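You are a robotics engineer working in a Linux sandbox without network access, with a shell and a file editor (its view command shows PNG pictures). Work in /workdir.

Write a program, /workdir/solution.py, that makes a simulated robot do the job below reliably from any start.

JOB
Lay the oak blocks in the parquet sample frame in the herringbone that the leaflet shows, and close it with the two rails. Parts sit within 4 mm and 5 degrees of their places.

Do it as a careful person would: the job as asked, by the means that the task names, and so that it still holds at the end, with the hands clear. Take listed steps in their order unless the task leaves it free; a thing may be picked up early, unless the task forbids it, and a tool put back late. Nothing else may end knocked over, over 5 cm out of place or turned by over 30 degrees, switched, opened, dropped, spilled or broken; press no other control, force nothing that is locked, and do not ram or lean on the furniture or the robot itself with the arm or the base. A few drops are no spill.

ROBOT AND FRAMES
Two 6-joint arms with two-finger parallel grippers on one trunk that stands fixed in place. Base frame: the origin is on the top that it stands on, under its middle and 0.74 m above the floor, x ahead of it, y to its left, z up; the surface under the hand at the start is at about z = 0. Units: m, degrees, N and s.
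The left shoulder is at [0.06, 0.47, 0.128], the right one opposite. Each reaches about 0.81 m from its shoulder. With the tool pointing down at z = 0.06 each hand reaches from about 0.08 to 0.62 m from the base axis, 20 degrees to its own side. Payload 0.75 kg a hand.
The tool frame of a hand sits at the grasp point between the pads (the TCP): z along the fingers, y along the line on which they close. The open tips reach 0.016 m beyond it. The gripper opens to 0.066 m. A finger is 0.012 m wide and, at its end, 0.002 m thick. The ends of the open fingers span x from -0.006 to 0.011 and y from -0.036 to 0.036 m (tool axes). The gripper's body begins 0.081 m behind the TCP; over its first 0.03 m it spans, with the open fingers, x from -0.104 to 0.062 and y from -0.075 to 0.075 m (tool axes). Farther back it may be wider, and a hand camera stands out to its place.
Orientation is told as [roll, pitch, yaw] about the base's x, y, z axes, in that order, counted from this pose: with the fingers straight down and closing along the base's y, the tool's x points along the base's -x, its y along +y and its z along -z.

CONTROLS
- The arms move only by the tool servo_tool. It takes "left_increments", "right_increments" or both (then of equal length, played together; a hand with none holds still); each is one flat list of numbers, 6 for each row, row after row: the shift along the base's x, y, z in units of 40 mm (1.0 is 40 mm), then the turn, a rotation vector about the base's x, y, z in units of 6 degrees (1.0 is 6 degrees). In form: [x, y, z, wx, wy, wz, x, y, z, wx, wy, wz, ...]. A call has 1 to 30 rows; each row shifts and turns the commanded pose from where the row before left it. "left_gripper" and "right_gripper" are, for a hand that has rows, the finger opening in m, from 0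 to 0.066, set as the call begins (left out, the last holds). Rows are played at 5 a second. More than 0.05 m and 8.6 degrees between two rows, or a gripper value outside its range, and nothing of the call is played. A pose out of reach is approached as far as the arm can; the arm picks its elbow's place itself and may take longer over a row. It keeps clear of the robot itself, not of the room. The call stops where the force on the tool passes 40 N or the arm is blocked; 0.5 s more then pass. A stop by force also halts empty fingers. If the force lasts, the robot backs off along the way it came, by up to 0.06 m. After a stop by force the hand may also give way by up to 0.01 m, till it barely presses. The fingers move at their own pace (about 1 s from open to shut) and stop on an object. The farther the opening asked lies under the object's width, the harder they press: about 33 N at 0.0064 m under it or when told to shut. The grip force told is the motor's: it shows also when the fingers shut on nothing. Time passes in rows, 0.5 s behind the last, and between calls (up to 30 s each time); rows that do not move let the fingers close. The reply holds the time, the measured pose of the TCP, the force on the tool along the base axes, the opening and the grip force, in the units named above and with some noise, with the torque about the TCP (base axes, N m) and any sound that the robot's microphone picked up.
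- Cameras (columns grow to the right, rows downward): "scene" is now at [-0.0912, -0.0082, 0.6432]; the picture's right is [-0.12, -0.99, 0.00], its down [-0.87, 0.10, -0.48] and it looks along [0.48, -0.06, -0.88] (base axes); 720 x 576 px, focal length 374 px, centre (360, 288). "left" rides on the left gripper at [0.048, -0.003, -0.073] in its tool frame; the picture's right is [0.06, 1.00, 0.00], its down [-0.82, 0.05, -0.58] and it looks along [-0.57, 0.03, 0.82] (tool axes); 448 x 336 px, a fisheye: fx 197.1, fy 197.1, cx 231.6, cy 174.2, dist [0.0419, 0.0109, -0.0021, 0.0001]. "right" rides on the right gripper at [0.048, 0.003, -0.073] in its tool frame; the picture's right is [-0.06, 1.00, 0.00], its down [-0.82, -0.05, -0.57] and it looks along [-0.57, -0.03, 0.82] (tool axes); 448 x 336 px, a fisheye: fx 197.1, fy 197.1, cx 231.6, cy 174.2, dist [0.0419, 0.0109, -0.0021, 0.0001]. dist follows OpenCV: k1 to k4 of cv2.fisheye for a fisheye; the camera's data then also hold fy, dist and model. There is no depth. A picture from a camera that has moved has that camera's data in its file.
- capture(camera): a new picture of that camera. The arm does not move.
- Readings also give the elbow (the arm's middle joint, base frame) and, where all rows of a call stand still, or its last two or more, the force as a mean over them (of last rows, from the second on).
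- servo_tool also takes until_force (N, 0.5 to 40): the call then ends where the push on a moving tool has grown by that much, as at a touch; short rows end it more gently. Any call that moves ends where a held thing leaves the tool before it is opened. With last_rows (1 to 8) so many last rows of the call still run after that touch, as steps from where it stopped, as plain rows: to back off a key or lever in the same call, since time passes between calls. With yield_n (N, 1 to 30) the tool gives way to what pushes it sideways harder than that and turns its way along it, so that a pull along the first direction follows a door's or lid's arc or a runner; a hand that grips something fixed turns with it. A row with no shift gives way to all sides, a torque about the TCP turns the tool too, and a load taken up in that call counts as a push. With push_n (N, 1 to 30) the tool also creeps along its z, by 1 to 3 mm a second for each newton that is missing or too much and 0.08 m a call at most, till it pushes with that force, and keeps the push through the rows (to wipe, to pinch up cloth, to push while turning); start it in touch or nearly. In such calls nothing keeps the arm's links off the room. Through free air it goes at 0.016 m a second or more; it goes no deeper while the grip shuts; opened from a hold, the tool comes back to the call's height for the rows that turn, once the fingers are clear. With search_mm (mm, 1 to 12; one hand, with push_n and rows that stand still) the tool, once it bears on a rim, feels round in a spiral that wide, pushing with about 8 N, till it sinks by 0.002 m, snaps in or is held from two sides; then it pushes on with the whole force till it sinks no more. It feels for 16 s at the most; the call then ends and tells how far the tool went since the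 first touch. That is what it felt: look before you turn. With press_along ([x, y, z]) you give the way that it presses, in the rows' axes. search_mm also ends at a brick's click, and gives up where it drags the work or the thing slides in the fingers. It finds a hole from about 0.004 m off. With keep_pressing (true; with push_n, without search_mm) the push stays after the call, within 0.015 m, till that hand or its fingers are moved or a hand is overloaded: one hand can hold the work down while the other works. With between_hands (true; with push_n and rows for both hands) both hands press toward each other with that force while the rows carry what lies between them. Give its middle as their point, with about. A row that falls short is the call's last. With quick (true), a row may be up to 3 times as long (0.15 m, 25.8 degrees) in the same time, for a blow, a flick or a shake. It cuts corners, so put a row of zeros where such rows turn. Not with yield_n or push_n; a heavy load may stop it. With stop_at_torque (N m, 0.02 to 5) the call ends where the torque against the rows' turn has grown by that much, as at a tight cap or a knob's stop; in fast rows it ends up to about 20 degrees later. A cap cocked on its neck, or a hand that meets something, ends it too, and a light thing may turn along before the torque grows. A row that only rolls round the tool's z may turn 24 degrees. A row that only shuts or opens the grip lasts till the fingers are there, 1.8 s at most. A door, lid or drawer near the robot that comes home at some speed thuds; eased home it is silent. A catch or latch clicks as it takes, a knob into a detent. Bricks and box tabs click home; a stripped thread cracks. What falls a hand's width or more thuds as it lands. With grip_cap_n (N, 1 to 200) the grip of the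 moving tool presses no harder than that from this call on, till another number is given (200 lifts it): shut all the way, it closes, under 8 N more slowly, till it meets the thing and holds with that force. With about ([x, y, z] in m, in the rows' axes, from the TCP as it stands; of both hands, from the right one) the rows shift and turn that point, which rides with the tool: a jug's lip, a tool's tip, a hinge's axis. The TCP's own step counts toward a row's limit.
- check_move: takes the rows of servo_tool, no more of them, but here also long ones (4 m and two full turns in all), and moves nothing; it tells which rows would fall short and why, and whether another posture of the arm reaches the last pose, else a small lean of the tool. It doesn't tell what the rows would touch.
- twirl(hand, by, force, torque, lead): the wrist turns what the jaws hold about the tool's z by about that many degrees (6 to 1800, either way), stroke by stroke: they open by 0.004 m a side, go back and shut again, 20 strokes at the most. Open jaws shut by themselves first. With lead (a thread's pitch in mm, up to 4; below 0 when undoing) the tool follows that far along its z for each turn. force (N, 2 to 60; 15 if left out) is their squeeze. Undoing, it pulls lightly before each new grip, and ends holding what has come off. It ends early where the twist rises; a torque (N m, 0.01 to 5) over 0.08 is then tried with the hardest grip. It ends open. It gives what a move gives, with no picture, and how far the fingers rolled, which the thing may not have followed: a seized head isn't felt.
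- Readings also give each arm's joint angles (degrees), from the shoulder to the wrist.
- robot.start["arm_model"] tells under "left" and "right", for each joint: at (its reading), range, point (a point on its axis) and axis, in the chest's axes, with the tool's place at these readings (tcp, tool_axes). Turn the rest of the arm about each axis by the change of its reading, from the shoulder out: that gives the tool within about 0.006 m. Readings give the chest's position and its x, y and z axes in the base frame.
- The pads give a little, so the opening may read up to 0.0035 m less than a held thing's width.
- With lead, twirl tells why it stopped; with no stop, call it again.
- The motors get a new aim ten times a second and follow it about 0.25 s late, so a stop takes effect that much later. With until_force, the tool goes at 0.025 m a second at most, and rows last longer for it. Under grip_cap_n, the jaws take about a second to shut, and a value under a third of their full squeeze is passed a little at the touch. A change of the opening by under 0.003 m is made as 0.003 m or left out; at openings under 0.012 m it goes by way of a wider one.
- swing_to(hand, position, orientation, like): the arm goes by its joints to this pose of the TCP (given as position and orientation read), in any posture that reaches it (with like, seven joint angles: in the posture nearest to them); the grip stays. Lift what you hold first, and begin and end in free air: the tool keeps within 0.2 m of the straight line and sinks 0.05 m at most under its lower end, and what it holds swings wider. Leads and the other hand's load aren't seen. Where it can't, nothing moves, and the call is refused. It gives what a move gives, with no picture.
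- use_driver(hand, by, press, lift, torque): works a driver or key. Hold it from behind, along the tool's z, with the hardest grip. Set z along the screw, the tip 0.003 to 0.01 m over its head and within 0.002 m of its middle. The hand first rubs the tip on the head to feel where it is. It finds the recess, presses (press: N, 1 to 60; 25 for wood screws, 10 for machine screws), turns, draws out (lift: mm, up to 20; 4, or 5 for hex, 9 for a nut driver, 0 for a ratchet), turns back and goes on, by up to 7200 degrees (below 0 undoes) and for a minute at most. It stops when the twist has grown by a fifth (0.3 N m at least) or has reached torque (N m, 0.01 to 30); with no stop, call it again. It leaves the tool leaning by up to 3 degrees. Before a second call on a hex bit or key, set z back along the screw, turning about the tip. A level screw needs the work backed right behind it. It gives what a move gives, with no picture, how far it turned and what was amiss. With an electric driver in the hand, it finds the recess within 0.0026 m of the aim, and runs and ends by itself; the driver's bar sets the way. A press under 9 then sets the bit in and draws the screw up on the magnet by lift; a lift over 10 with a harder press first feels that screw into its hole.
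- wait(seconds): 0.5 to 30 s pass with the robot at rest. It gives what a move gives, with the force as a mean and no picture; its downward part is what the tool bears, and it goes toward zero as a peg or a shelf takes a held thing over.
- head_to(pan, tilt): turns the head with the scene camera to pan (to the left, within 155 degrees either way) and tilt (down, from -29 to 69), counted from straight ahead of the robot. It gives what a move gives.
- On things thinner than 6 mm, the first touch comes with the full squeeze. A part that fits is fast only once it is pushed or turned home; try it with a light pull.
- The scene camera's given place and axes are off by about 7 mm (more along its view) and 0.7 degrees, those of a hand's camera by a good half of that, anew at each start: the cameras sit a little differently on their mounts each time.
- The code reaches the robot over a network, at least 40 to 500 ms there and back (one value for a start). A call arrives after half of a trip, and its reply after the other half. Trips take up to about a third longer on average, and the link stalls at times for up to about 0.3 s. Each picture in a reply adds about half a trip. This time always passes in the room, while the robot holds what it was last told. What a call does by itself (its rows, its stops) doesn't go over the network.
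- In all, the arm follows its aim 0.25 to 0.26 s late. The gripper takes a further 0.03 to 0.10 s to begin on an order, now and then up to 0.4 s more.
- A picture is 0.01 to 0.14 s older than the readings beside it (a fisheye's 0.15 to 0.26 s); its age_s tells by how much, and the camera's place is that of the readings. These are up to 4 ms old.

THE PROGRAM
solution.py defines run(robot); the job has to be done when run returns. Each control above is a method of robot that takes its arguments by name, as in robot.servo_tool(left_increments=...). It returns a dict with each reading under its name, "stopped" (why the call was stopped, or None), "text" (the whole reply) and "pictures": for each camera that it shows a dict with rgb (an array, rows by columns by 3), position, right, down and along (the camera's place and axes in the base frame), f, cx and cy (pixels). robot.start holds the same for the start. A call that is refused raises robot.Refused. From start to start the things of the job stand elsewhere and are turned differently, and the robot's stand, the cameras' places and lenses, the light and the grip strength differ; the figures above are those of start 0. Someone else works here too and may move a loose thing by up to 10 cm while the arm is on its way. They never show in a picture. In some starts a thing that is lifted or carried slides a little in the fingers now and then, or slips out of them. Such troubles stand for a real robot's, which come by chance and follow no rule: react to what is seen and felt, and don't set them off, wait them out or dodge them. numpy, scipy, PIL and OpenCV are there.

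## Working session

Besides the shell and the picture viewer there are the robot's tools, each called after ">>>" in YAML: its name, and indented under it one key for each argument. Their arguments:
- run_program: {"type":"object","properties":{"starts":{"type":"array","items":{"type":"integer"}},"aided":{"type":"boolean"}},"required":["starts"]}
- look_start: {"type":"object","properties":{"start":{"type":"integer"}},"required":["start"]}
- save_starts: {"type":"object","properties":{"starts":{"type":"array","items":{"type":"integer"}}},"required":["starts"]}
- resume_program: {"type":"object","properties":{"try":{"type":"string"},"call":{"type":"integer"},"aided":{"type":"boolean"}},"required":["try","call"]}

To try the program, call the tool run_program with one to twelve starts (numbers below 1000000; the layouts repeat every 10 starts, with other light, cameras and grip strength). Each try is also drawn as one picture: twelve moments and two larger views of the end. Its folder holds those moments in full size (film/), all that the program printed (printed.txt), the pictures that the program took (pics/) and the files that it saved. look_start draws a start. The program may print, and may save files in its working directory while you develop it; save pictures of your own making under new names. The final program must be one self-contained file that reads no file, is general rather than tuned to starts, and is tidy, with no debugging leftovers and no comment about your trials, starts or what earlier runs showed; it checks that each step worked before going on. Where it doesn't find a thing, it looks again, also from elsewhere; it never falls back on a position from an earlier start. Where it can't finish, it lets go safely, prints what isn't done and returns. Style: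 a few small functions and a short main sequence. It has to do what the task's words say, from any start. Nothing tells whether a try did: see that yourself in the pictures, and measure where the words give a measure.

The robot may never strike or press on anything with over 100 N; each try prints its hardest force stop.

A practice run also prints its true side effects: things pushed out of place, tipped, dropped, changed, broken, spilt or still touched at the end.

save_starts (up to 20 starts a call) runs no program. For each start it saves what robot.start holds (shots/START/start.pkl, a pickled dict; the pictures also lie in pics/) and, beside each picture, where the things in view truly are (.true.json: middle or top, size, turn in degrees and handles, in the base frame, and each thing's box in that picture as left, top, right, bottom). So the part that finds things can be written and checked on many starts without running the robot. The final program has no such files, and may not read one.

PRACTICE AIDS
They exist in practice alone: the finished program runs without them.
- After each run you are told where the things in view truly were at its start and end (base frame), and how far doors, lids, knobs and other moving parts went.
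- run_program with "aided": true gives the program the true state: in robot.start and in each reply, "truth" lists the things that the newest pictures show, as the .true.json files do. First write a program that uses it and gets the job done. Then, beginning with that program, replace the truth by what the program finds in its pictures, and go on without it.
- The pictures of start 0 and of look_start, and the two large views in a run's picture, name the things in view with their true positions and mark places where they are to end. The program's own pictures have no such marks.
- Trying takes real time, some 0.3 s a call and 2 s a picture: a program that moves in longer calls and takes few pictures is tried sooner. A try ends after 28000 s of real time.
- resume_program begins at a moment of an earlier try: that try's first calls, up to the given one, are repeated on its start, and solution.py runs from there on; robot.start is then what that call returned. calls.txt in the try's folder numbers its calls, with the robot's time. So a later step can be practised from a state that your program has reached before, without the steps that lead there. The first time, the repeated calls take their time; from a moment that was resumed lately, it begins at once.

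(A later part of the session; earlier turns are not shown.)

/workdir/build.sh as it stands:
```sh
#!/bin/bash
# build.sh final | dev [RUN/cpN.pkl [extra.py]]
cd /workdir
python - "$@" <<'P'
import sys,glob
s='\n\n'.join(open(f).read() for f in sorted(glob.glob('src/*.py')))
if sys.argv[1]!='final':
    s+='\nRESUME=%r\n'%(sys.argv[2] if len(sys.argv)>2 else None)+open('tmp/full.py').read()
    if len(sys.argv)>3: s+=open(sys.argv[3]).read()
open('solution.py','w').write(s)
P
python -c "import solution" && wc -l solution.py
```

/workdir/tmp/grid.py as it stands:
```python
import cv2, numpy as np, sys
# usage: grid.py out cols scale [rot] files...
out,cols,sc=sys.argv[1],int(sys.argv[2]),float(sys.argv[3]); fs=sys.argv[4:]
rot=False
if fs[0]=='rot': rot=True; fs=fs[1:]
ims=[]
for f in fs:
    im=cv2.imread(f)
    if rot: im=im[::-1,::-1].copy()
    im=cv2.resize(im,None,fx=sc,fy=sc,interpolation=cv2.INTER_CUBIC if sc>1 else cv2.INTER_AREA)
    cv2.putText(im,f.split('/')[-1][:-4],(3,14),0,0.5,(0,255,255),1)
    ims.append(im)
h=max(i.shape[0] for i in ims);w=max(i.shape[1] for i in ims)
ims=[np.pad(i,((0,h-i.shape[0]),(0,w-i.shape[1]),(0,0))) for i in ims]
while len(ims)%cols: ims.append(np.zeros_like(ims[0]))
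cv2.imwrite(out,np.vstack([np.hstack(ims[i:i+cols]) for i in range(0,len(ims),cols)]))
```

```bash
cd /workdir && cat src/g_work.py src/h_main.py
```

```text
# ---------------------------------------------------------------- picking up and putting down

DEEP, SHALLOW = 14 * MM, 8 * MM
LEANS = np.array([(0, 0, 0), (9, 0, 0), (-9, 0, 0), (0, 20, 0), (0, -20, 0)])
PALM = np.array([(x, y, -0.081) for x in (-0.104, 0.062) for y in (-0.085, 0.085)])


def finger_outline(opening, depth):
    """Points on the outer faces of both fingers, this far up from their tips, in the axes of the tips."""
    y = opening / 2 + 2 * MM + 0.3 * depth
    return np.array([(x, side * y, 0) for x in (-8 * MM, 0, 8 * MM) for side in (1, -1)])


def palm_is_clear(bench, tool, part):
    corners = apply(tool, PALM)
    return corners[:, 2].min() > 0.08 or min(corners[:, 2].min(), bench.room(corners, part).min()) > 10 * MM


def in_line(tool, other):
    """Whether two poses of the tool differ by little but a shift along the fingers."""
    between = inv(tool) @ other
    return norm(between[:2, 3]) + 0.1 * norm(between[:3, 1:3] - np.eye(3)[:, 1:]).max() < 0.013


def best_grip(bench, arm, part, depth):
    """The tool's pose and opening with the most room around the fingers, near the part's middle, or None."""
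    grips, tool, slide = [], arm.tool, min(part.size[0] / 2 - 14 * MM, 48 * MM)
    spare = np.arange(3, 12.5, 1.5) * MM
    for T, along, lean, deep in product(same_poses(part), np.linspace(-slide, slide, 9), LEANS, (depth, 5.5 * MM)):
        tips = T @ pose((along, 0, part.size[2] / 2 - deep), lean * DEG)
        hold, fingers = tips @ GRIP, apply(tips, [finger_outline(part.size[1] + 2 * s, deep) for s in spare])
        margins = np.minimum(bench.room(fingers, part).min(1) + 2 * MM, spare) * (fingers[..., 2].min(1) > MM)
        cost = 0.2 * abs(along) + MM * (abs(arm.roll(hold)) / 2 + 1.2 * norm(lean) + 9 * (deep < depth))
        cost += 0.15 * max(apply(hold, PALM)[:, 0].max() - 0.49, 0)
        cost += 8 * MM * sum(in_line(hold, aim) for aim in bench.failed_aims) + MM * norm(gap(tool, hold)[3:])
        if margins.max() > 1.5 * MM:
            grips.append((cost - margins.max(), hold, part.size[1] + 2 * spare[margins.argmax()]))
    for _, hold, opening in sorted(grips, key=lambda grip: grip[0]):
        if palm_is_clear(bench, hold, part) and arm.reaches(hold, drawn_back(hold, 0.06)):
            return hold, opening
    return None


def approach(bench, arm, part, depth):
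    """Hover over the part and measure it, till the grip that it calls for lies right under the hand."""
    grip = best_grip(bench, arm, part, depth)
    for _ in range(4):
        if grip is None:
            break
        bench.travel(arm, drawn_back(grip[0], depth + 30 * MM), OPEN)
        bench.look(arm, part)
        grip = best_grip(bench, arm, part, depth)
        if grip and arm.miss(drawn_back(grip[0], depth + 30 * MM)) < 28 * MM:
            return grip
    raise Trouble(f"there is no room to grip the {name_of(part)}")


def pick(bench, arm, part, depth):
    """Take the part by its sides, with the fingertips this deep under its top."""
    hold, opening = approach(bench, arm, part, depth)
    arm.settle(drawn_back(hold, depth + 7 * MM), 2.5 * MM, opening=opening)
    if not arm.settle(hold, 2.5 * MM, tries=3) and arm.miss(hold) > 4 * MM:
        raise Trouble(f"the fingers did not get down around the {name_of(part)}")
    arm.grip(0)
    if part.wood == "rail" and (arm.opening < RAIL - 2.3 * MM) != on_edge(part):
        part.size = part.rolled().size
    held = inv(arm.tool) @ part.T
    arm.load, arm.in_hand = part, pose(held[:3, 3] * (1, 0, 1), (0, np.arctan2(held[0, 2], held[2, 2]), 0))
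    if not arm.holds():
        arm.load = None
        raise Trouble(f"the fingers did not close on the {name_of(part)}")
    arm.move(raised(hold, 25 * MM), speed=0.08)
    bench.look(arm)


def let_go(arm):
    """Open the fingers a little and draw them back."""
    part, tool, depth = arm.load, arm.tool, arm.depth()
    part.T, arm.load = tool @ arm.in_hand, None
    arm.grip(arm.opening + 7 * MM)
    arm.move(drawn_back(tool, depth + 12 * MM), speed=0.06)


def lower(arm, T, margin):
    """Lower the held part straight to this pose; tells whether it got all the way down."""
    goal = T @ inv(arm.in_hand)
    arm.settle(raised(goal, THICK + 5 * MM), np.clip(0.55 * margin, 1.5 * MM, 3 * MM), arm.load.size[0] / 2, tries=8)
    arm.move(raised(goal, 3 * MM), speed=0.04, touching=True)
    for press in (1.5 * MM, 3 * MM):
        if arm.tool[2, 3] < goal[2, 3] + 8 * MM:
            arm.move(raised(goal, -press), speed=0.03, touching=True)
        if arm.tool[2, 3] < goal[2, 3] + press:
            return True
    return False


def free_spot(bench, arm):
    """A pose for the held part on the table, clear of everything; a part on edge leans so far that it will topple."""
    part, spots = arm.load, []
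    leans = np.array([-1, 1]) * (np.arctan2(*part.size[1:]) + 12 * DEG) if on_edge(part) else [0]
    places = list(product((0.135, 0.15), np.arange(-0.08, 0.081, 0.02), [np.pi / 2]))
    places += product(np.arange(0.24, 0.4, 0.03), arm.side * np.arange(0.22, 0.56, 0.03), [0])
    for (x, y, yaw), half_turn, lean in product(places, (0, np.pi), leans):
        T = flat(x, y, 0, yaw + half_turn) @ pose(turn=(lean, 0, 0))
        T = raised(T, -part.at(T).corners()[:, 2].min())
        room = bench.room(apply(flat(x, y, THICK / 2, yaw), part.section()), part).min() - 0.03 * (lean != 0)
        cost = 0.02 * abs(y) + MM * abs(arm.roll(T @ GRIP)) + 0.05 * (lean != 0 and x < 0.2)
        spots.append((cost - min(room, 0.025), T))
    for _, T in sorted(spots, key=lambda spot: spot[0]):
        tool = T @ inv(arm.in_hand)
        if palm_is_clear(bench, tool, part) and arm.reaches(tool, raised(tool, 0.05)):
            return T
    raise Trouble(f"there is no room to put the {name_of(part)} down")


def put_aside(bench, arm):
    """Put the held part down flat on the table, if possible where both hands reach it."""
    part, spot = arm.load, free_spot(bench, arm)
    bench.travel(arm, raised(spot, FLOOR + THICK + HEADROOM) @ inv(arm.in_hand))
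    with suppress(Trouble):
        bench.look(arm)
    if arm.load:
        lower(arm, spot, 10 * MM)
        let_go(arm)
    if on_edge(part):
        part.size = part.rolled().size
        raise Trouble(f"the {name_of(part)} lay on its edge and was turned over")
    part.T = flat(*part.centre[:2], THICK / 2, yaw_of(part.T))


def heading(place):
    """The part's pose at a place such that the hand's camera looks toward the walls."""
    return place.T @ flat(yaw=np.pi / 2) if np.isclose(place.size[0], place.size[1]) else place.T


def reaches_place(arm, place):
    return arm.reaches(*(flat(0, y, z) @ heading(place) @ GRIP for y, z in product((0, -0.015), (0, 0.05))))


def well_held(arm):
    """Whether the part sits in the fingers as it must to be laid: flat, near its middle and not too shallow."""
    square = abs(arm.in_hand[0, 2]) < 7 * DEG and not on_edge(arm.load)
    return square and abs(arm.in_hand[0, 3]) < 30 * MM and arm.depth() > 4 * MM


def look_at_load(bench, arm):
    bench.look(arm)
    if not well_held(arm):
        raise Trouble(f"the {name_of(arm.load)} has slid in the fingers")


def bring(bench, part, place, depth):
    """Carry the part to above its place; by way of the table where that takes the other hand or a better grip."""
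    for _ in range(3):
        arms = [arm for arm in bench.arms if best_grip(bench, arm, part, depth)]
        if not arms:
            raise Trouble(f"no hand can take the {name_of(part)}")
        arm = min(arms, key=lambda arm: norm(arm.shoulder - place.centre) - reaches_place(arm, place))
        direct = reaches_place(arm, place) and part.level and not on_edge(part)
        pick(bench, arm, part, depth if direct else DEEP)
        if direct and well_held(arm):
            bench.travel(arm, raised(heading(place), THICK + HEADROOM) @ inv(arm.in_hand))
            return arm
        put_aside(bench, arm)
    raise Trouble(f"the {name_of(part)} could not be brought to its place")


def take_over(bench, arm, *goals):
    """This arm if it reaches the goals, else the other one."""
    for arm in [arm] + bench.arms:
        if arm.reaches(*goals):
            return arm
    raise Trouble("neither hand reaches that far")


def point_at(bench, arm, goal, clearance):
    """Bring the shut fingertips to this far over the goal."""
    if norm(gap(arm.tool, goal)[:3]) > 0.2 or abs(gap(arm.tool, goal)[5]) > 100 * DEG:
        bench.travel(arm, raised(goal, 0.05), OPEN)
        bench.look(arm)
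    arm.move(raised(goal, clearance + 8 * MM), opening=0)
    arm.settle(raised(goal, clearance), 2.5 * MM)


def inspect(bench, arm, part, doubt=3 * MM):
    """Measure a part in the frame from over its outer corner, where both of its free sides show."""
    extent = np.abs(bench.frame[:3, :2].T @ part.T[:3, :3]) @ np.minimum(part.size, 0.13)
    above = upright(*(part.centre - bench.frame[:3, :2] @ extent / 2.4)[:2], 0.075, yaw_of(bench.frame) + 45 * DEG)
    arm = take_over(bench, arm, above)
    bench.travel(arm, above, OPEN)
    bench.look(arm, part, doubt)
    return arm


def nearest_arm(bench, box):
    return min(bench.arms, key=lambda arm: norm(arm.shoulder - box.centre))


# ---------------------------------------------------------------- laying the blocks

def landing(bench, arm, place):
    """The pose close to its place at which the held block and the fingers go down with the most room, and that room."""
    part = arm.load
    fingers = apply(inv(GRIP @ arm.in_hand), finger_outline(part.size[1], arm.depth())) * (1, 1, 0)
    points = np.vstack([part.section(), fingers]) + (0, 0, 3 * MM)
    steps = -np.r_[2:9, 10:16, 18:33:2] * MM
    shifts = np.array([(x, y) for x in steps for y in steps if max(x, y) > -16 * MM]) @ bench.frame[:3, :2].T
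    best = (-np.inf, None, 0)
    for turn in np.arange(-9, 10, 1.5) * DEG:
        T = heading(place) @ flat(yaw=turn)
        margin = bench.room(apply(T, points) + shifts[:, None], part).min(1)
        score = np.minimum(margin, 5 * MM) - 0.04 * norm(shifts) - 0.003 * abs(turn)
        if score.max() > best[0]:
            best = (score.max(), pose(shifts[score.argmax()]) @ T, margin[score.argmax()])
    if best[2] < 0.5 * MM:
        raise Trouble(f"there is no room for the {name_of(part)} at its place")
    return best[1:]


def set_in(bench, arm, place):
    """Set the held block down on the board next to its place."""
    part = arm.load
    for _ in range(4):
        look_at_load(bench, arm)
        T, margin = landing(bench, arm, place)
        if lower(arm, T, margin):
            let_go(arm)
            part.T = flat(*part.centre[:2], T[2, 3], yaw_of(part.T))
            return
        arm.move(raised(T, THICK + 12 * MM) @ inv(arm.in_hand), speed=0.06)
    raise Trouble(f"the {name_of(part)} did not go down to the board")


def push_line(bench, part, place, axis):
    """The tool's poses behind the part and a little beyond where the part is home, along an axis of the frame."""
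    way, aside, yaw = bench.frame[:3, axis], bench.frame[:3, 1 - axis], yaw_of(heading(place))
    stout = 8 * MM if abs(flat(yaw=yaw)[:3, 0] @ way) > 0.7 else 5 * MM
    fingers, best = apply(flat(yaw=yaw), finger_outline(0, 4 * MM)), (-MM, None)
    for offset in np.arange(-14, 15, 2) * MM:
        line = part.centre + aside * offset
        face = line - way * (0.2 - cast(line - way * 0.2, way[None], [part])[0][0])
        to_go = (place.centre - face) @ way - np.abs(way @ place.T[:3, :3]) @ place.size / 2
        start, end = face - way * (stout + 6 * MM), face + way * (to_go - stout + 4 * MM) + aside * MM
        room = bench.room(np.linspace(start, face - way * stout, 3)[:, None] + fingers, part).min()
        if min(room, 4.5 * MM) - 0.05 * abs(offset) > best[0]:
            best = (min(room, 4.5 * MM) - 0.05 * abs(offset), (upright(*start, yaw), upright(*end, yaw)))
    if best[1] is None:
        raise Trouble(f"there is no room to push the {name_of(part)}")
    return best[1]


def push(bench, arm, part, place, axis):
    """Push the block home along one axis of the frame with the shut fingertips."""
    start, end = push_line(bench, part, place, axis)
    arm = take_over(bench, arm, start, end, raised(start, 0.05))
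    point_at(bench, arm, start, 18 * MM)
    if not arm.settle(start, 3 * MM, tries=3):
        raise Trouble(f"the fingers did not get down behind the {name_of(part)}")
    arm.move(end, speed=0.03, touching=True)
    way = bench.frame[:3, axis]
    back = pose(-10 * MM * way) @ end
    arm.move(back, raised(back, 24 * MM), speed=0.08)
    part.T = flat(*part.centre + way * ((place.centre - part.centre) @ way), yaw_of(heading(place)))
    return arm


def overhang(bench, part, place):
    """How far the part stands out from its place on the two open sides."""
    ours, theirs = (apply(inv(bench.frame), box.corners())[:, :2].min(0) for box in (part, place))
    return theirs - ours


def push_home(bench, arm, part, place, free_axes=(0, 1)):
    """Push the block on its long side and on its end, till the camera shows it home."""
    side = int(abs(heading(place)[:3, 1] @ bench.frame[:3, 1]) > 0.7)
    for allowed in np.array([1.0, 1.0, 1.3, 1.6, 2.0]) * MM:
        arm = inspect(bench, arm, part)
        axes = [axis for axis in (side, 1 - side) if axis in free_axes and overhang(bench, part, place)[axis] > allowed]
        if not axes and misfit(part, place) < 3.2 * MM:
            return
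        for axis in axes:
            arm = push(bench, arm, part, place, axis)
    raise Trouble(f"the {name_of(part)} does not go home")


def beside(bench, part, place):
    """Whether the block lies on the board so near its place that pushes get it there."""
    turn = min(norm(gap(T, place.T)[3:]) for T in same_poses(part))
    on_board = part.level and not on_edge(part) and abs(part.centre[2] - place.centre[2]) < 2 * MM
    return on_board and turn < 12 * DEG and misfit(part, place) < 0.04 and overhang(bench, part, place).min() > -3 * MM


def lay_block(bench, part, place):
    arm = nearest_arm(bench, place)
    if not beside(bench, part, place):
        hemmed_in = place.size[0] < 1.5 * CELL and min(place.distance(peg.centre) for peg in bench.pegs) < 20 * MM
        arm = bring(bench, part, place, SHALLOW if hemmed_in else DEEP)
        set_in(bench, arm, place)
    push_home(bench, arm, part, place)


# ---------------------------------------------------------------- closing with the rails

def rail_axes(bench, place):
    """The ways along a rail toward the wall at its end, across it toward the blocks, and up; each is 1 mm long."""
    along = place.T[:3, 0]
    return MM * np.array([along, bench.frame[:3, :2].sum(1) - along, (0, 0, 1)])


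def thread_rail(bench, arm, place):
    """Rest the held rail on its pegs, slide it up to the wall, then sideways till it sinks; tells whether it did."""
    look_at_load(bench, arm)
    axes, seat, depth = rail_axes(bench, place), place.T @ inv(arm.in_hand), arm.depth() / MM

    def slide(*offsets):
        arm.move(*(pose(offset @ axes) @ seat for offset in offsets), speed=0.015, touching=True)
        return np.linalg.solve(axes.T, gap(seat, arm.tool)[:3])

    arm.settle(pose((-7, -4.5, 25) @ axes) @ seat, 1.8 * MM, place.size[0] / 2, tries=6)
    along, across, height = slide((-7, -4.5, 12))
    if height < 17.5:
        along, across, rest = slide((-7, -4.5, 12), (6, -4.5, 12))
        for sweep in (6, -5, 5):
            _, across, height = slide((along - 0.3, across, 9), (along - 0.3, sweep, 6))
            if height < min(rest - 2, 10.5):
                slide((along - 0.5, 0, height))
                arm.load.T, arm.load = place.T, None
                arm.grip(arm.opening + 5 * MM)
                slide(*((along, sweep, depth + 2.5) for sweep in (0, 5, -4.5, 4, 0)))
                slide((along, 0, 30))
                return True
    slide((along - 2, across, THICK / MM + 12))
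    return False


def press_rail(bench, arm, place, offset):
    """Press the rail down with the shut fingertips, rocking it while it stands high; tells whether it is down."""
    top = apply(place.T, (offset, 0, THICK / 2))
    spot, across = upright(*top, yaw_of(place.T)), rail_axes(bench, place)[1]
    point_at(bench, arm, spot, 20 * MM)
    arm.move(raised(spot, -3 * MM), speed=0.03, touching=True)
    for _ in range(4):
        height = arm.tool[2, 3] - spot[2, 3]
        if height > 2.5 * MM:
            pressed = raised(spot, height - 7 * MM)
            arm.move(*(pose(sweep * across) @ pressed for sweep in (0, 5, -5, 0)), speed=0.015, touching=True)
    height = arm.tool[2, 3] - spot[2, 3]
    arm.move(raised(spot, 26 * MM), speed=0.06)
    return height < 2.5 * MM


def clear_seat(bench, place):
    """Push in any block that stands out into a rail's place."""
    axis = int(abs(rail_axes(bench, place)[1] @ bench.frame[:3, 1]) > MM / 2)
    for kind, part in bench.laid.items():
        home = bench.in_frame(kind)
        if kind in BLOCKS and place.distance(home.corners()).min() < 5 * MM:
            with suppress(Trouble):
                push_home(bench, nearest_arm(bench, home), part, home, [axis])


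def lay_rail(bench, part, place):
    arm = nearest_arm(bench, place)
    if on_edge(part) or misfit(part, place) > 4 * MM:
        clear_seat(bench, place)
        arm = bring(bench, part, place, SHALLOW)
        if not any(thread_rail(bench, arm, place) for _ in range(4)):
            raise Trouble(f"the {name_of(part)} does not find its pegs")
    reach = min(place.size[0] / 4, 0.06)
    if not any(all([press_rail(bench, arm, place, offset) for offset in (reach, -reach)]) for _ in range(2)):
        raise Trouble(f"the {name_of(part)} does not go down on its pegs")
    part.T = place.T
    inspect(bench, arm, part, MM)
    if misfit(part, place) > 2.5 * MM:
        raise Trouble(f"the {name_of(part)} is not on its pegs")
# ---------------------------------------------------------------- the job

def choose(bench, kind):
    """The loose part for this place: one that is in the way, else the one from the fitting side."""
    parts = sorted((p for p in bench.loose() if alike(p, kind)), key=lambda p: p.centre[1])
    places = sorted((p for p in PLACES if p not in bench.laid and alike(p, kind)), key=lambda p: p.centre[1])
    if not parts:
        raise Trouble(f"no {name_of(kind)} is to be seen")
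    in_the_way = [p for p in parts if p.centre[2] > THICK / 2 + MM or abs(p.centre[1]) < 0.1]
    if in_the_way:
        return min(in_the_way, key=lambda p: norm(p.centre - bench.in_frame(kind).centre))
    return parts[min(places.index(kind), len(parts) - 1)]


def examine(bench, part):
    """Find from above how a part lies that is only known roughly; it is dropped from the list if it does not show."""
    if part not in bench.parts:
        bench.parts.append(part)
    arm = nearest_arm(bench, part)
    out = part.centre[:2] - arm.shoulder[:2]
    x, y = arm.shoulder[:2] + out * np.clip(norm(out), 0.21, 0.55) / norm(out)
    try:
        bench.travel(arm, upright(min(x, 0.41), y, 0.11, yaw_of(bench.frame) + np.pi / 4 * (y < 0)), OPEN)
        bench.look(arm, part, 2 * MM, fallen=True)
    except Trouble:
        bench.parts = bench.others(part)[len(FRAME):]


def withdraw(bench):
    """Put down what is held, draw the fingers out from between things and park both hands."""
    for arm in bench.arms:
        if arm.load:
            put_aside(bench, arm)
        if tips_of(arm.tool)[2] < bench.ceiling() - 5 * MM:
            arm.grip(arm.opening + 4 * MM * (arm.opening > 5 * MM))
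            arm.move(drawn_back(arm.tool, 40 * MM), speed=0.06)
    for arm in bench.arms:
        bench.park(arm)


def take_stock(bench, suspect):
    """Look at everything anew, and closely at whatever is not where it was, or gave trouble."""
    withdraw(bench)
    if suspect in bench.loose():
        bench.forget(suspect)
    before = list(bench.parts)
    guesses = bench.survey()
    for part in [part for part in bench.parts if part not in before]:
        examine(bench, part)
    for guess in guesses:
        if any(alike(guess, kind) for kind in bench.missing()):
            examine(bench, guess)


def lay_all(bench):
    """Fill the places in the leaflet's order, starting a place over where a step fails."""
    part, setbacks = None, 0
    while len(bench.laid) < len(PLACES):
        try:
            take_stock(bench, part)
            kind = next(kind for kind in PLACES if kind not in bench.laid)
            part = choose(bench, kind)
            (lay_rail if kind in RAILS else lay_block)(bench, part, bench.in_frame(kind))
            bench.laid[kind] = part
        except Trouble as trouble:
            bench.failed_aims += [arm.aim for arm in bench.arms]
            setbacks += 1
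            if setbacks > 30:
                raise
            print(f"Trying again: {trouble}.")


def run(robot):
    bench = Bench(robot)
    try:
        for arm in bench.arms:
            arm.move(arm.park)
        bench.locate()
        for arm in bench.arms:
            bench.calibrate(arm)
        lay_all(bench)
    except (Trouble, robot.Refused) as trouble:
        print(f"Giving up: {trouble}.")
    for _ in range(3):
        with suppress(Trouble, robot.Refused):
            withdraw(bench)
    undone = [name_of(kind) for kind in PLACES if kind not in bench.laid]
    print("Not laid: " + ", ".join(undone) + "." if undone else "All blocks and both rails are in place.")
```

```bash
cd /workdir && cat tmp/full.py tmp/devrun.py; ls runs | tail -20
```

```text
import sys; sys.path.insert(0,'/workdir/tmp')
import devrun
_run,_stock=run,take_stock
def take_stock(bench,part):
    bench.robot.bench=bench;bench.robot.checkpoint();_stock(bench,part)
def run(robot):
    out=sys.stdout;sys.stdout=open('dev.txt','w',buffering=1)
    robot=devrun.Tap(robot);devrun.hook(globals(),robot)
    try:
        if RESUME:
            bench=robot.restore('/workdir/runs/'+RESUME);resumed(bench)
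        else: _run(robot)
    finally:
        robot.save();sys.stdout=out
        L=[l for l in open('dev.txt') if l.startswith(('Try','Giv','Not','All')) or 'MOVED' in l];print(''.join(L[:8]+L[8:][-2:]),len(L))
def resumed(bench):
    lay_all(bench);withdraw(bench);print('All done')
"""dev wrapper: logs all calls, annotates looks"""
import pickle,time,os,numpy as np,cv2
np.set_printoptions(linewidth=200,suppress=True,precision=1)
class Tap:
    def __init__(s,robot): s._r=robot;s.start=robot.start;s.Refused=robot.Refused;s.log=[('start',{},robot.start)];s.n=0;s.truth=robot.start.get('truth');s.t=0;s.pic=0;s.start0=robot.start;s.lenient=0;s.shut=-9;s.looks=[]
    def __getattr__(s,k):
        if k.startswith('__'): raise AttributeError(k)
        f=getattr(s._r,k)
        def g(**kw):
            s.n+=1;r=f(**kw);s.log.append((k,kw,r));s.t=r.get('time',s.t)
            if r.get('truth'):
                if s.truth and k=='servo_tool' and min(r[a+'_grip_width'] for a in('left','right'))>.005:
                    for t in r['truth']:
                        same=[u for u in s.truth if u['name']==t['name']];now=[u for u in r['truth'] if u['name']==t['name']]
                        if len(same)==len(now) and min(np.linalg.norm(np.subtract(u['centre'],t['centre'])) for u in same)>.02 and abs(s.n-s.shut)>1 and t['centre'][2]<.03 and not any(0.012<r[a+'_grip_width']<.045 for a in('left','right')): print('   #',s.n,'MOVED',t['name'],t['centre'],t['yaw'],'t',s.t)
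                s.truth=r['truth']
            if min(r.get(a+'_grip_width',1) for a in('left','right'))<.005: s.shut=s.n
            if r.get('stopped') or 'sound' in r['text'] or 'heard' in r['text'] or 'reach' in r['text']: print('   #',s.n,[l for l in r['text'].split('\n') if not l.startswith(('left_','right_','chest','head','truth','left j','right j','time'))])
            return r
        return g
    def __reduce__(s): return (int,())
    def save(s): pickle.dump(s.log,open('log.pkl','wb'));pickle.dump(s.looks,open('looks.pkl','wb'))
    def checkpoint(s):
        b=s.bench;bx=lambda l:[(x.wood,x.size,x.T) for x in l];P=s.G['PLACES']
        d=dict(start={k:v for k,v in s.start0.items() if k!='pictures'},frame=b.frame,fixed=bx(b.fixed),pegs=bx(b.pegs),parts=bx(b.parts),earlier=None if b.earlier is None else b.earlier.astype(np.float16),head=b.head,laid={P.index(k):b.parts.index(v) for k,v in b.laid.items()},
            arms=[dict({k:v for k,v in vars(a).items() if k not in('robot','chain','load')},load=b.parts.index(a.load) if a.load else None) for a in b.arms])
        pickle.dump(d,open('cp%d.pkl'%s.n,'wb'));print('CHECKPOINT',s.n)
    def restore(s,f):
        d=pickle.load(open(f,'rb'));G=s.G;s.start=s.start0=d['start'];b=G['Bench'](s);bx=lambda l:[G['Box'](*x) for x in l]
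        b.frame=d['frame'];b.fixed,b.pegs,b.parts=bx(d['fixed']),bx(d['pegs']),bx(d['parts'])
        b.earlier=None if d.get('earlier') is None else d['earlier'].astype(np.float32);b.head=d.get('head')
        b.laid={G['PLACES'][k]:b.parts[v] for k,v in d['laid'].items()}
        for a,e in zip(b.arms,d['arms']):
            vars(a).update(e);a.load=None if e['load'] is None else b.parts[e['load']]
        s.bench=b;return b
def truth_boxes(G,T):
    o=[]
    for t in T or []:
        if 'leaf' in t['name']: continue
        w='light' if 'light' in t['name'] else 'dark' if 'dark' in t['name'] else 'rail'
        b=G['Box'](w,np.array(t['size']),G['flat'](*t['centre'],t['yaw']*np.pi/180));b.tilt=t.get('tilt',0);o.append(b)
    return o
def draw(G,view,boxes,sc=2,others=()):
    im=cv2.resize(view.rgb[:,:,::-1].clip(0,255).astype(np.uint8),None,fx=sc,fy=sc,interpolation=cv2.INTER_CUBIC)
    m=cv2.resize(view.clear,None,fx=sc,fy=sc,interpolation=cv2.INTER_NEAREST)
    im[(m==0)&(cv2.dilate(m,np.ones((3,3)))>0)]=(255,128,0)
    pts,n,st,*_=G['edge_points'](view,boxes,others,4)
    if len(pts):
        px=view.project(pts);off,ma=G['edge_evidence'](view,px,n,st,4);ok=((ma>0.12)&(np.abs(off)<1.2)).any(1)
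        for p,o in zip(px,ok):
            cv2.circle(im,tuple(np.rint(((p+.5)*sc-.5)*8).astype(int)),8,(0,255,0) if o else (0,0,255),-1,cv2.LINE_AA,3)
    return im
def hook(G,tap):
    tap.G=G;B=G['Bench'];look=B.look;inv=G['inv'];os.makedirs('dbg',exist_ok=True);D=np.pi/180
    def rel(F,b):
        T=inv(F)@b.T;return np.r_[T[:3,3]*1e3,(G['yaw_of'](T)/D+45)%90-45]
    def vs_truth(bench,part):
        if not tap.truth: return ''
        TF=G['flat'](.4045,.1575 if bench.frame[1,3]>.11 else .0575)
        c=[b for b in truth_boxes(G,tap.truth) if b.wood==part.wood and abs(b.size.max()-part.size[0])<.012]
        if not c: return ' (not in truth)'
        b=min(c,key=lambda b:np.linalg.norm(rel(TF,b)[:3]-rel(bench.frame,part)[:3]))
        s=' est-true '+str(rel(bench.frame,part)-rel(TF,b))
        pl=min([p for p in G['PLACES'] if G['alike'](p,part)],key=lambda p:np.linalg.norm(p.centre*1e3-rel(TF,b)[:3]))
        d=rel(TF,b)-rel(np.eye(4),pl)
        if np.linalg.norm(d[:2])<45: s+=' TRUE-PLACE '+str(d)
        s+=' tilt %s'%b.tilt if b.tilt else ''
        return s
    def look2(bench,arm,part=None,*a,**k):
        t0=time.process_time();T0=arm.tool;ok='FAIL';bench.tally=None;bench.load_tally=None;P0=part and (part.size,part.T)
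        try:
            r=look(bench,arm,part,*a,**k);ok='';return r
        except G['Trouble']:
            if not getattr(tap,'lenient',0) or part is None or part.centre[2]<.015: raise
        finally:
          if getattr(bench,'tally',None) is not None:
            if arm.load: arm.load.T=arm.tool@arm.in_hand
            g=G['gap'](T0,arm.tool);tl=bench.tally
            s='%d look%d %s %s sup %.2f/%d corr %s'%(tap.n,tap.pic,arm.name[0],ok,G['support'](tl),sum(v[:,1].sum() for v in tl.values()),np.r_[g[:3]*1e3,g[3:]/D])
            if part: s+=' %s %d/%d+%d/%d'%(G['name_of'](part),*tl[part].ravel())+('' if part.level else ' TILT %.0f'%(np.arccos(part.T[2,2])/D))+(' EDGE' if G['on_edge'](part) else '')+vs_truth(bench,part)
            if arm.load:
                h=arm.in_hand@G['DOWN'];s+=' load %d/%d+%d/%d '%tuple(bench.load_tally[arm.load].ravel())+str(np.r_[h[:3,3]*1e3,G['gap'](np.eye(4),h)[3:]/D])+vs_truth(bench,arm.load)
            print(s,'%.1fs'%(time.process_time()-t0))
            v=bench.view;tap.looks.append(dict(n=tap.n,T=v.T,P0=P0,fallen=k.get('fallen'),clear=np.packbits(v.clear),frame=bench.frame,arm=arm.name,boxes=[(b.wood,b.size,b.T) for b in bench.fixed+bench.parts],part=(bench.fixed+bench.parts).index(part) if part else None,load=(bench.fixed+bench.parts).index(arm.load) if arm.load else None))
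            cv2.imwrite('dbg/%03d.jpg'%tap.pic,draw(G,bench.view,bench.fixed+bench.parts));tap.pic+=1
    B.look=look2
    A=G['Arm'];settle=A.settle
    def settle2(arm,goal,*a,**k):
        n=tap.n;r=settle(arm,goal,*a,**k);g=G['gap'](goal,arm.tool)
        if not r or tap.n-n>4: print('   settle',tap.n-n,r,np.r_[g[:3]*1e3,g[3:]/D])
        return r
    A.settle=settle2
    mm=A.measure_mount
    def mm2(arm):
        r=mm(arm);print('   mount',r,arm.errors[:3]*1e3,arm.errors[3:6]/D);return r
    A.measure_mount=mm2
017_start10
018_start10
019_start10
019_start13
020_start10
021_start10
021_start13
022_start10
023_start10
023_start11
023_start12
023_start15
023_start16
023_start17
024_start10
024_start11
024_start12
024_start15
024_start16
024_start17
```

```bash
cd /workdir && ./build.sh dev
```

```text
1527 solution.py
```

>>> run_program:
  starts: [14,18,19,23]
  aided: true

```text
start 14: the program ran to its end; ended at 1420 s after 657 calls; force stops 0; side effects: none; picture: runs/025_start14/film.png
truly, at the start (base frame, m): long light oak block middle [0.231, 0.293, 0.01], turned -9.0 degrees; long light oak block middle [0.254, -0.272, 0.01], turned 3.0 degrees; long light oak block middle [0.22, 0.386, 0.01], turned 2.0 degrees; square light oak block middle [0.442, 0.38, 0.01], turned 17.0 degrees; square dark oak block middle [0.463, -0.431, 0.01], turned -14.0 degrees; long light oak block middle [0.199, -0.362, 0.01], turned -3.0 degrees; long dark oak block middle [0.262, 0.474, 0.01], turned -11.0 degrees; short dark oak block middle [0.383, 0.288, 0.01], turned -20.0 degrees; short dark oak block middle [0.373, -0.351, 0.01], turned 7.0 degrees; long dark oak block middle [0.239, -0.438, 0.01], turned -5.0 degrees; square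 dark oak block middle [0.512, 0.432, 0.01], turned 3.0 degrees; long dark oak block middle [0.429, -0.28, 0.01], turned 9.0 degrees; short frame rail middle [0.286, 0.22, 0.01], turned 0.0 degrees; long frame rail middle [0.399, -0.21, 0.01], turned 0.0 degrees
truly, at the end (base frame, m): long light oak block middle [0.3, 0.053, 0.022], turned 90.0 degrees; long light oak block middle [0.342, 0.011, 0.022], turned 90.0 degrees; long light oak block middle [0.258, 0.094, 0.022], turned 90.0 degrees; square light oak block middle [0.258, -0.114, 0.022], turned -90.0 degrees; square dark oak block middle [0.259, 0.011, 0.022], turned -90.0 degrees; long light oak block middle [0.384, -0.03, 0.022], turned 90.0 degrees; long dark oak block middle [0.341, 0.137, 0.022], turned 0.0 degrees; short dark oak block middle [0.363, 0.095, 0.022], turned 0.0 degrees; short dark oak block middle [0.279, -0.031, 0.022], turned 0.0 degrees; long dark oak block middle [0.341, -0.114, 0.022], turned 0.0 degrees; square dark oak block middle [0.384, 0.053, 0.022], turned 0.0 degrees; long dark oak block middle [0.3, -0.072, 0.022], turned -180.0 degrees; short frame rail middle [0.32, -0.149, 0.022], turned 180.0 degrees; long frame rail middle [0.224, -0.001, 0.022], turned -90.0 degrees
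All blocks and both rails are in place.
 1

start 18: the program ran to its end; ended at 12 s after 10 calls; force stops 0; side effects: none; picture: runs/025_start18/film.png
truly, at the start (base frame, m): long light oak block middle [0.258, 0.305, 0.01], turned 4.0 degrees; long light oak block middle [0.273, -0.263, 0.01], turned 0.0 degrees; long light oak block middle [0.281, 0.382, 0.01], turned 2.0 degrees; square light oak block middle [0.39, 0.347, 0.01], turned -8.0 degrees; square dark oak block middle [0.509, -0.34, 0.01], turned 12.0 degrees; long light oak block middle [0.128, -0.3, 0.01], turned -4.0 degrees; long dark oak block middle [0.266, 0.479, 0.01], turned -23.0 degrees; short dark oak block middle [0.427, 0.28, 0.01], turned 5.0 degrees; short dark oak block middle [0.333, -0.356, 0.01], turned -3.0 degrees; long dark oak block middle [0.242, -0.458, 0.01], turned -26.0 degrees; square dark oak block middle [0.401, 0.481, 0.01], turned 16.0 degrees; long dark oak block middle [0.438, -0.278, 0.01], turned -1.0 degrees; short frame rail middle [0.324, 0.22, 0.01], turned 6.0 degrees; long frame rail middle [0.392, -0.207, 0.01], turned -3.0 degrees
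truly, at the end (base frame, m): long light oak block middle [0.258, 0.305, 0.01], turned 4.0 degrees; long light oak block middle [0.273, -0.263, 0.01], turned 0.0 degrees; long light oak block middle [0.281, 0.382, 0.01], turned 2.0 degrees; square light oak block middle [0.39, 0.347, 0.01], turned -8.0 degrees; square dark oak block middle [0.509, -0.34, 0.01], turned 12.0 degrees; long light oak block middle [0.128, -0.3, 0.01], turned -4.0 degrees; long dark oak block middle [0.266, 0.479, 0.01], turned -23.0 degrees; short dark oak block middle [0.427, 0.28, 0.01], turned 5.0 degrees; short dark oak block middle [0.333, -0.356, 0.01], turned -3.0 degrees; long dark oak block middle [0.242, -0.458, 0.01], turned -26.0 degrees; square dark oak block middle [0.401, 0.481, 0.01], turned 16.0 degrees; long dark oak block middle [0.438, -0.278, 0.01], turned -1.0 degrees; short frame rail middle [0.324, 0.22, 0.01], turned 6.0 degrees; long frame rail middle [0.392, -0.207, 0.01], turned -3.0 degrees
Giving up: the frame is not to be seen.
Not laid: long dark block, short dark block, square dark block, long light block, long light block, long light block, long light block, square dark block, short dark block, long dark block, long dark block, square light block, short rail, long rail.
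 2

start 19: the program ran to its end; ended at 1264 s after 718 calls; force stops 0; side effects: none; picture: runs/025_start19/film.png
truly, at the start (base frame, m): long light oak block middle [0.223, 0.283, 0.01], turned 1.0 degrees; long light oak block middle [0.269, -0.284, 0.01], turned 1.0 degrees; long light oak block middle [0.195, 0.357, 0.01], turned 14.0 degrees; square light oak block middle [0.427, 0.386, 0.01], turned -5.0 degrees; square dark oak block middle [0.336, -0.373, 0.01], turned -14.0 degrees; long light oak block middle [0.227, -0.354, 0.01], turned -2.0 degrees; long dark oak block middle [0.26, 0.432, 0.01], turned 1.0 degrees; short dark oak block middle [0.362, 0.31, 0.01], turned 2.0 degrees; short dark oak block middle [0.42, -0.349, 0.01], turned 2.0 degrees; long dark oak block middle [0.249, -0.446, 0.01], turned -2.0 degrees; square dark oak block middle [0.428, 0.486, 0.01], turned -18.0 degrees; long dark oak block middle [0.43, -0.281, 0.01], turned 3.0 degrees; short frame rail middle [0.411, 0.237, 0.01], turned 2.0 degrees; long frame rail middle [0.429, -0.213, 0.01], turned 5.0 degrees
truly, at the end (base frame, m): long light oak block middle [0.3, 0.053, 0.022], turned 90.0 degrees; long light oak block middle [0.342, 0.011, 0.022], turned 90.0 degrees; long light oak block middle [0.258, 0.094, 0.022], turned 90.0 degrees; square light oak block middle [0.258, -0.114, 0.022], turned -180.0 degrees; square dark oak block middle [0.259, 0.01, 0.022], turned 90.0 degrees; long light oak block middle [0.384, -0.03, 0.022], turned 90.0 degrees; long dark oak block middle [0.341, 0.136, 0.022], turned 0.0 degrees; short dark oak block middle [0.362, 0.095, 0.022], turned -180.0 degrees; short dark oak block middle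 [0.279, -0.031, 0.022], turned -180.0 degrees; long dark oak block middle [0.341, -0.114, 0.022], turned 0.0 degrees; square dark oak block middle [0.384, 0.053, 0.022], turned -90.0 degrees; long dark oak block middle [0.3, -0.073, 0.022], turned -180.0 degrees; short frame rail middle [0.32, -0.149, 0.022], turned 0.0 degrees; long frame rail middle [0.224, -0.001, 0.022], turned -90.0 degrees
   # 80 MOVED short dark oak block [0.452, 0.28, 0.01] 2.0 t 148.3
Trying again: the left camera does not show the short dark block.
All blocks and both rails are in place.
 3

start 23: the program ran to its end; ended at 1377 s after 764 calls; force stops 0; side effects: none; picture: runs/025_start23/film.png
truly, at the start (base frame, m): long light oak block middle [0.241, 0.201, 0.01], turned 10.0 degrees; long light oak block middle [0.262, -0.384, 0.01], turned -1.0 degrees; long light oak block middle [0.254, 0.285, 0.01], turned 0.0 degrees; square light oak block middle [0.469, 0.131, 0.01], turned -7.0 degrees; square dark oak block middle [0.502, -0.54, 0.01], turned 25.0 degrees; long light oak block middle [0.254, -0.453, 0.01], turned -2.0 degrees; long dark oak block middle [0.218, 0.371, 0.01], turned -7.0 degrees; short dark oak block middle [0.381, 0.192, 0.01], turned 3.0 degrees; short dark oak block middle [0.501, -0.452, 0.01], turned 0.0 degrees; long dark oak block middle [0.221, -0.565, 0.01], turned -19.0 degrees; square dark oak block middle [0.469, 0.299, 0.01], turned 4.0 degrees; long dark oak block middle [0.438, -0.371, 0.01], turned 8.0 degrees; short frame rail middle [0.305, 0.133, 0.01], turned -3.0 degrees; long frame rail middle [0.372, -0.302, 0.01], turned 3.0 degrees; parquet leaflet middle [0.62, -0.018, 0.133], turned -91.0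 degrees
truly, at the end (base frame, m): long light oak block middle [0.3, -0.047, 0.022], turned -90.0 degrees; long light oak block middle [0.342, -0.089, 0.022], turned 90.0 degrees; long light oak block middle [0.258, -0.006, 0.022], turned 90.0 degrees; square light oak block middle [0.258, -0.215, 0.022], turned -90.0 degrees; square dark oak block middle [0.259, -0.09, 0.022], turned -90.0 degrees; long light oak block middle [0.384, -0.13, 0.022], turned 90.0 degrees; long dark oak block middle [0.341, 0.037, 0.022], turned 0.0 degrees; short dark oak block middle [0.363, -0.005, 0.022], turned 0.0 degrees; short dark oak block middle [0.279, -0.131, 0.022], turned 0.0 degrees; long dark oak block middle [0.341, -0.214, 0.022], turned 0.0 degrees; square dark oak block middle [0.384, -0.047, 0.022], turned -180.0 degrees; long dark oak block middle [0.3, -0.173, 0.022], turned 0.0 degrees; short frame rail middle [0.32, -0.249, 0.022], turned -180.0 degrees; long frame rail middle [0.224, -0.101, 0.022], turned 90.0 degrees
All blocks and both rails are in place.
 1
```

```bash
cd /workdir; ls runs/025_start18/pics; cat tmp/t_survey.py; cat tmp/dev.py; python tmp/grid.py /tmp/g.png 2 1 runs/025_start18/pics/*scene.png
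```

```text
000_left.json
000_left.png
000_right.json
000_right.png
000_scene.json
000_scene.png
005_scene.json
005_scene.png
007_scene.json
007_scene.png
009_scene.json
009_scene.png
011_scene.json
011_scene.png
import sys; sys.path.insert(0,'tmp')
from dev import *
import json,time
ims=[]
for i in map(int,sys.argv[1:]):
    d=pickle.load(open(f'shots/{i}/start.pkl','rb'));TB=truth_boxes(json.load(open(f'shots/{i}/pics/000_scene.true.json'))['things'])
    t=time.time();v=View(d['pictures']['scene']);maps=colour_maps(v);F=find_frame(v,maps);t1=time.time()-t
    if F is None: print(i,'no frame');continue
    fb=[b.at(F@b.T) for b in FRAME];parts=find_on_table(v,maps,PLACES,fb)
    for k in range(2):
        tl=fit_edges(v,fb+parts,[],[Freedom([v],spread_of((0,0,7*MM),(.7*DEG,.7*DEG,0))),Freedom(fb,sliding(.01,DEG))]+[Freedom([p],sliding(.01,2*DEG)) for p in parts])
    t2=time.time()-t
    # rigid 2d align to truth
    pr=[(p,min([b for b in TB if alike(b,p)],key=lambda b:norm(b.centre-p.centre))) for p in parts]
    A=np.array([p.centre[0]+1j*p.centre[1] for p,b in pr]);Bt=np.array([b.centre[0]+1j*b.centre[1] for p,b in pr]);r=((Bt-Bt.mean())*np.conj(A-A.mean())).sum();r/=abs(r)
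    e=np.abs((A-A.mean())*r+Bt.mean()-Bt);F=fb[0].T@inv(FRAME[0].T);f=(F[0,3]+1j*F[1,3]-A.mean())*r+Bt.mean()
    print(i,len(parts),'err max %.1f med %.1f'%(e.max()*1e3,np.median(e)*1e3),'shift %.1f rot %.2f'%(abs(A.mean()-Bt.mean())*1e3,np.angle(r)/DEG),'frame',np.round(f*1000,1),'%.1f'%((yaw_of(F)+np.angle(r))/DEG),'minsup %.2f'%min(support(tl,p) for p in parts),'t %.1f %.1f'%(t1,t2),[name_of(b) for b in TB if all(b is not q for p,q in pr)])
import sys,glob,pickle
def load(pattern='/workdir/src/*.py'):
    src='\n\n'.join(open(f).read() for f in sorted(glob.glob(pattern)))
    open('/tmp/_sol.py','w').write(src)
    sys.path.insert(0,'/tmp');import importlib,_sol;return importlib.reload(_sol)
S=load();globals().update({k:v for k,v in vars(S).items() if not k.startswith('__')})
np.set_printoptions(linewidth=200,suppress=True,precision=2)
def truth_boxes(T):
    o=[]
    for t in T:
        if 'leaf' in t['name']: continue
        w='light' if 'light' in t['name'] else 'dark' if 'dark' in t['name'] else 'rail'
        o.append(Box(w,np.array(t['size']),flat(*t['centre'],t['yaw']*DEG)))
    return o
def draw(view,boxes,sc=2,others=()):
    im=cv2.resize(view.rgb[:,:,::-1].clip(0,255).astype(np.uint8),None,fx=sc,fy=sc,interpolation=cv2.INTER_CUBIC)
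    m=cv2.resize(view.clear,None,fx=sc,fy=sc,interpolation=cv2.INTER_NEAREST)
    im[(m==0)&(cv2.dilate(m,np.ones((3,3)))>0)]=(255,128,0)
    pts,n,st,*_=edge_points(view,boxes,others,4)
    if len(pts):
        px=view.project(pts);off,ma=edge_evidence(view,px,n,st,4);ok=((ma>0.15)&(np.abs(off)<1)).any(1)
        for p,o in zip(px,ok):
            cv2.circle(im,tuple(np.rint(((p+.5)*sc-.5)*8).astype(int)),8,(0,255,0) if o else (0,0,255),-1,cv2.LINE_AA,3)
    return im
def montage(ims,cols,f='/workdir/tmp/a.png'):
    h=max(i.shape[0] for i in ims);w=max(i.shape[1] for i in ims)
    ims=[np.pad(i,((0,h-i.shape[0]),(0,w-i.shape[1]),(0,0))) for i in ims]
    while len(ims)%cols: ims.append(np.zeros_like(ims[0]))
    cv2.imwrite(f,np.vstack([np.hstack(ims[i:i+cols]) for i in range(0,len(ims),cols)]))
def looks_of(run):
    log=pickle.load(open(f'/workdir/runs/{run}/log.pkl','rb'));out=[]
    for L in pickle.load(open(f'/workdir/runs/{run}/looks.pkl','rb')):
        v=View(log[L['n']][2]['pictures'][L['arm']]);v.T=L['T'];v.clear=np.unpackbits(L['clear']).reshape(v.clear.shape)
        bs=[Box(*b) for b in L['boxes']];L['truth']=log[L['n']][2].get('truth')
        out.append((v,bs,L))
    return out
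```

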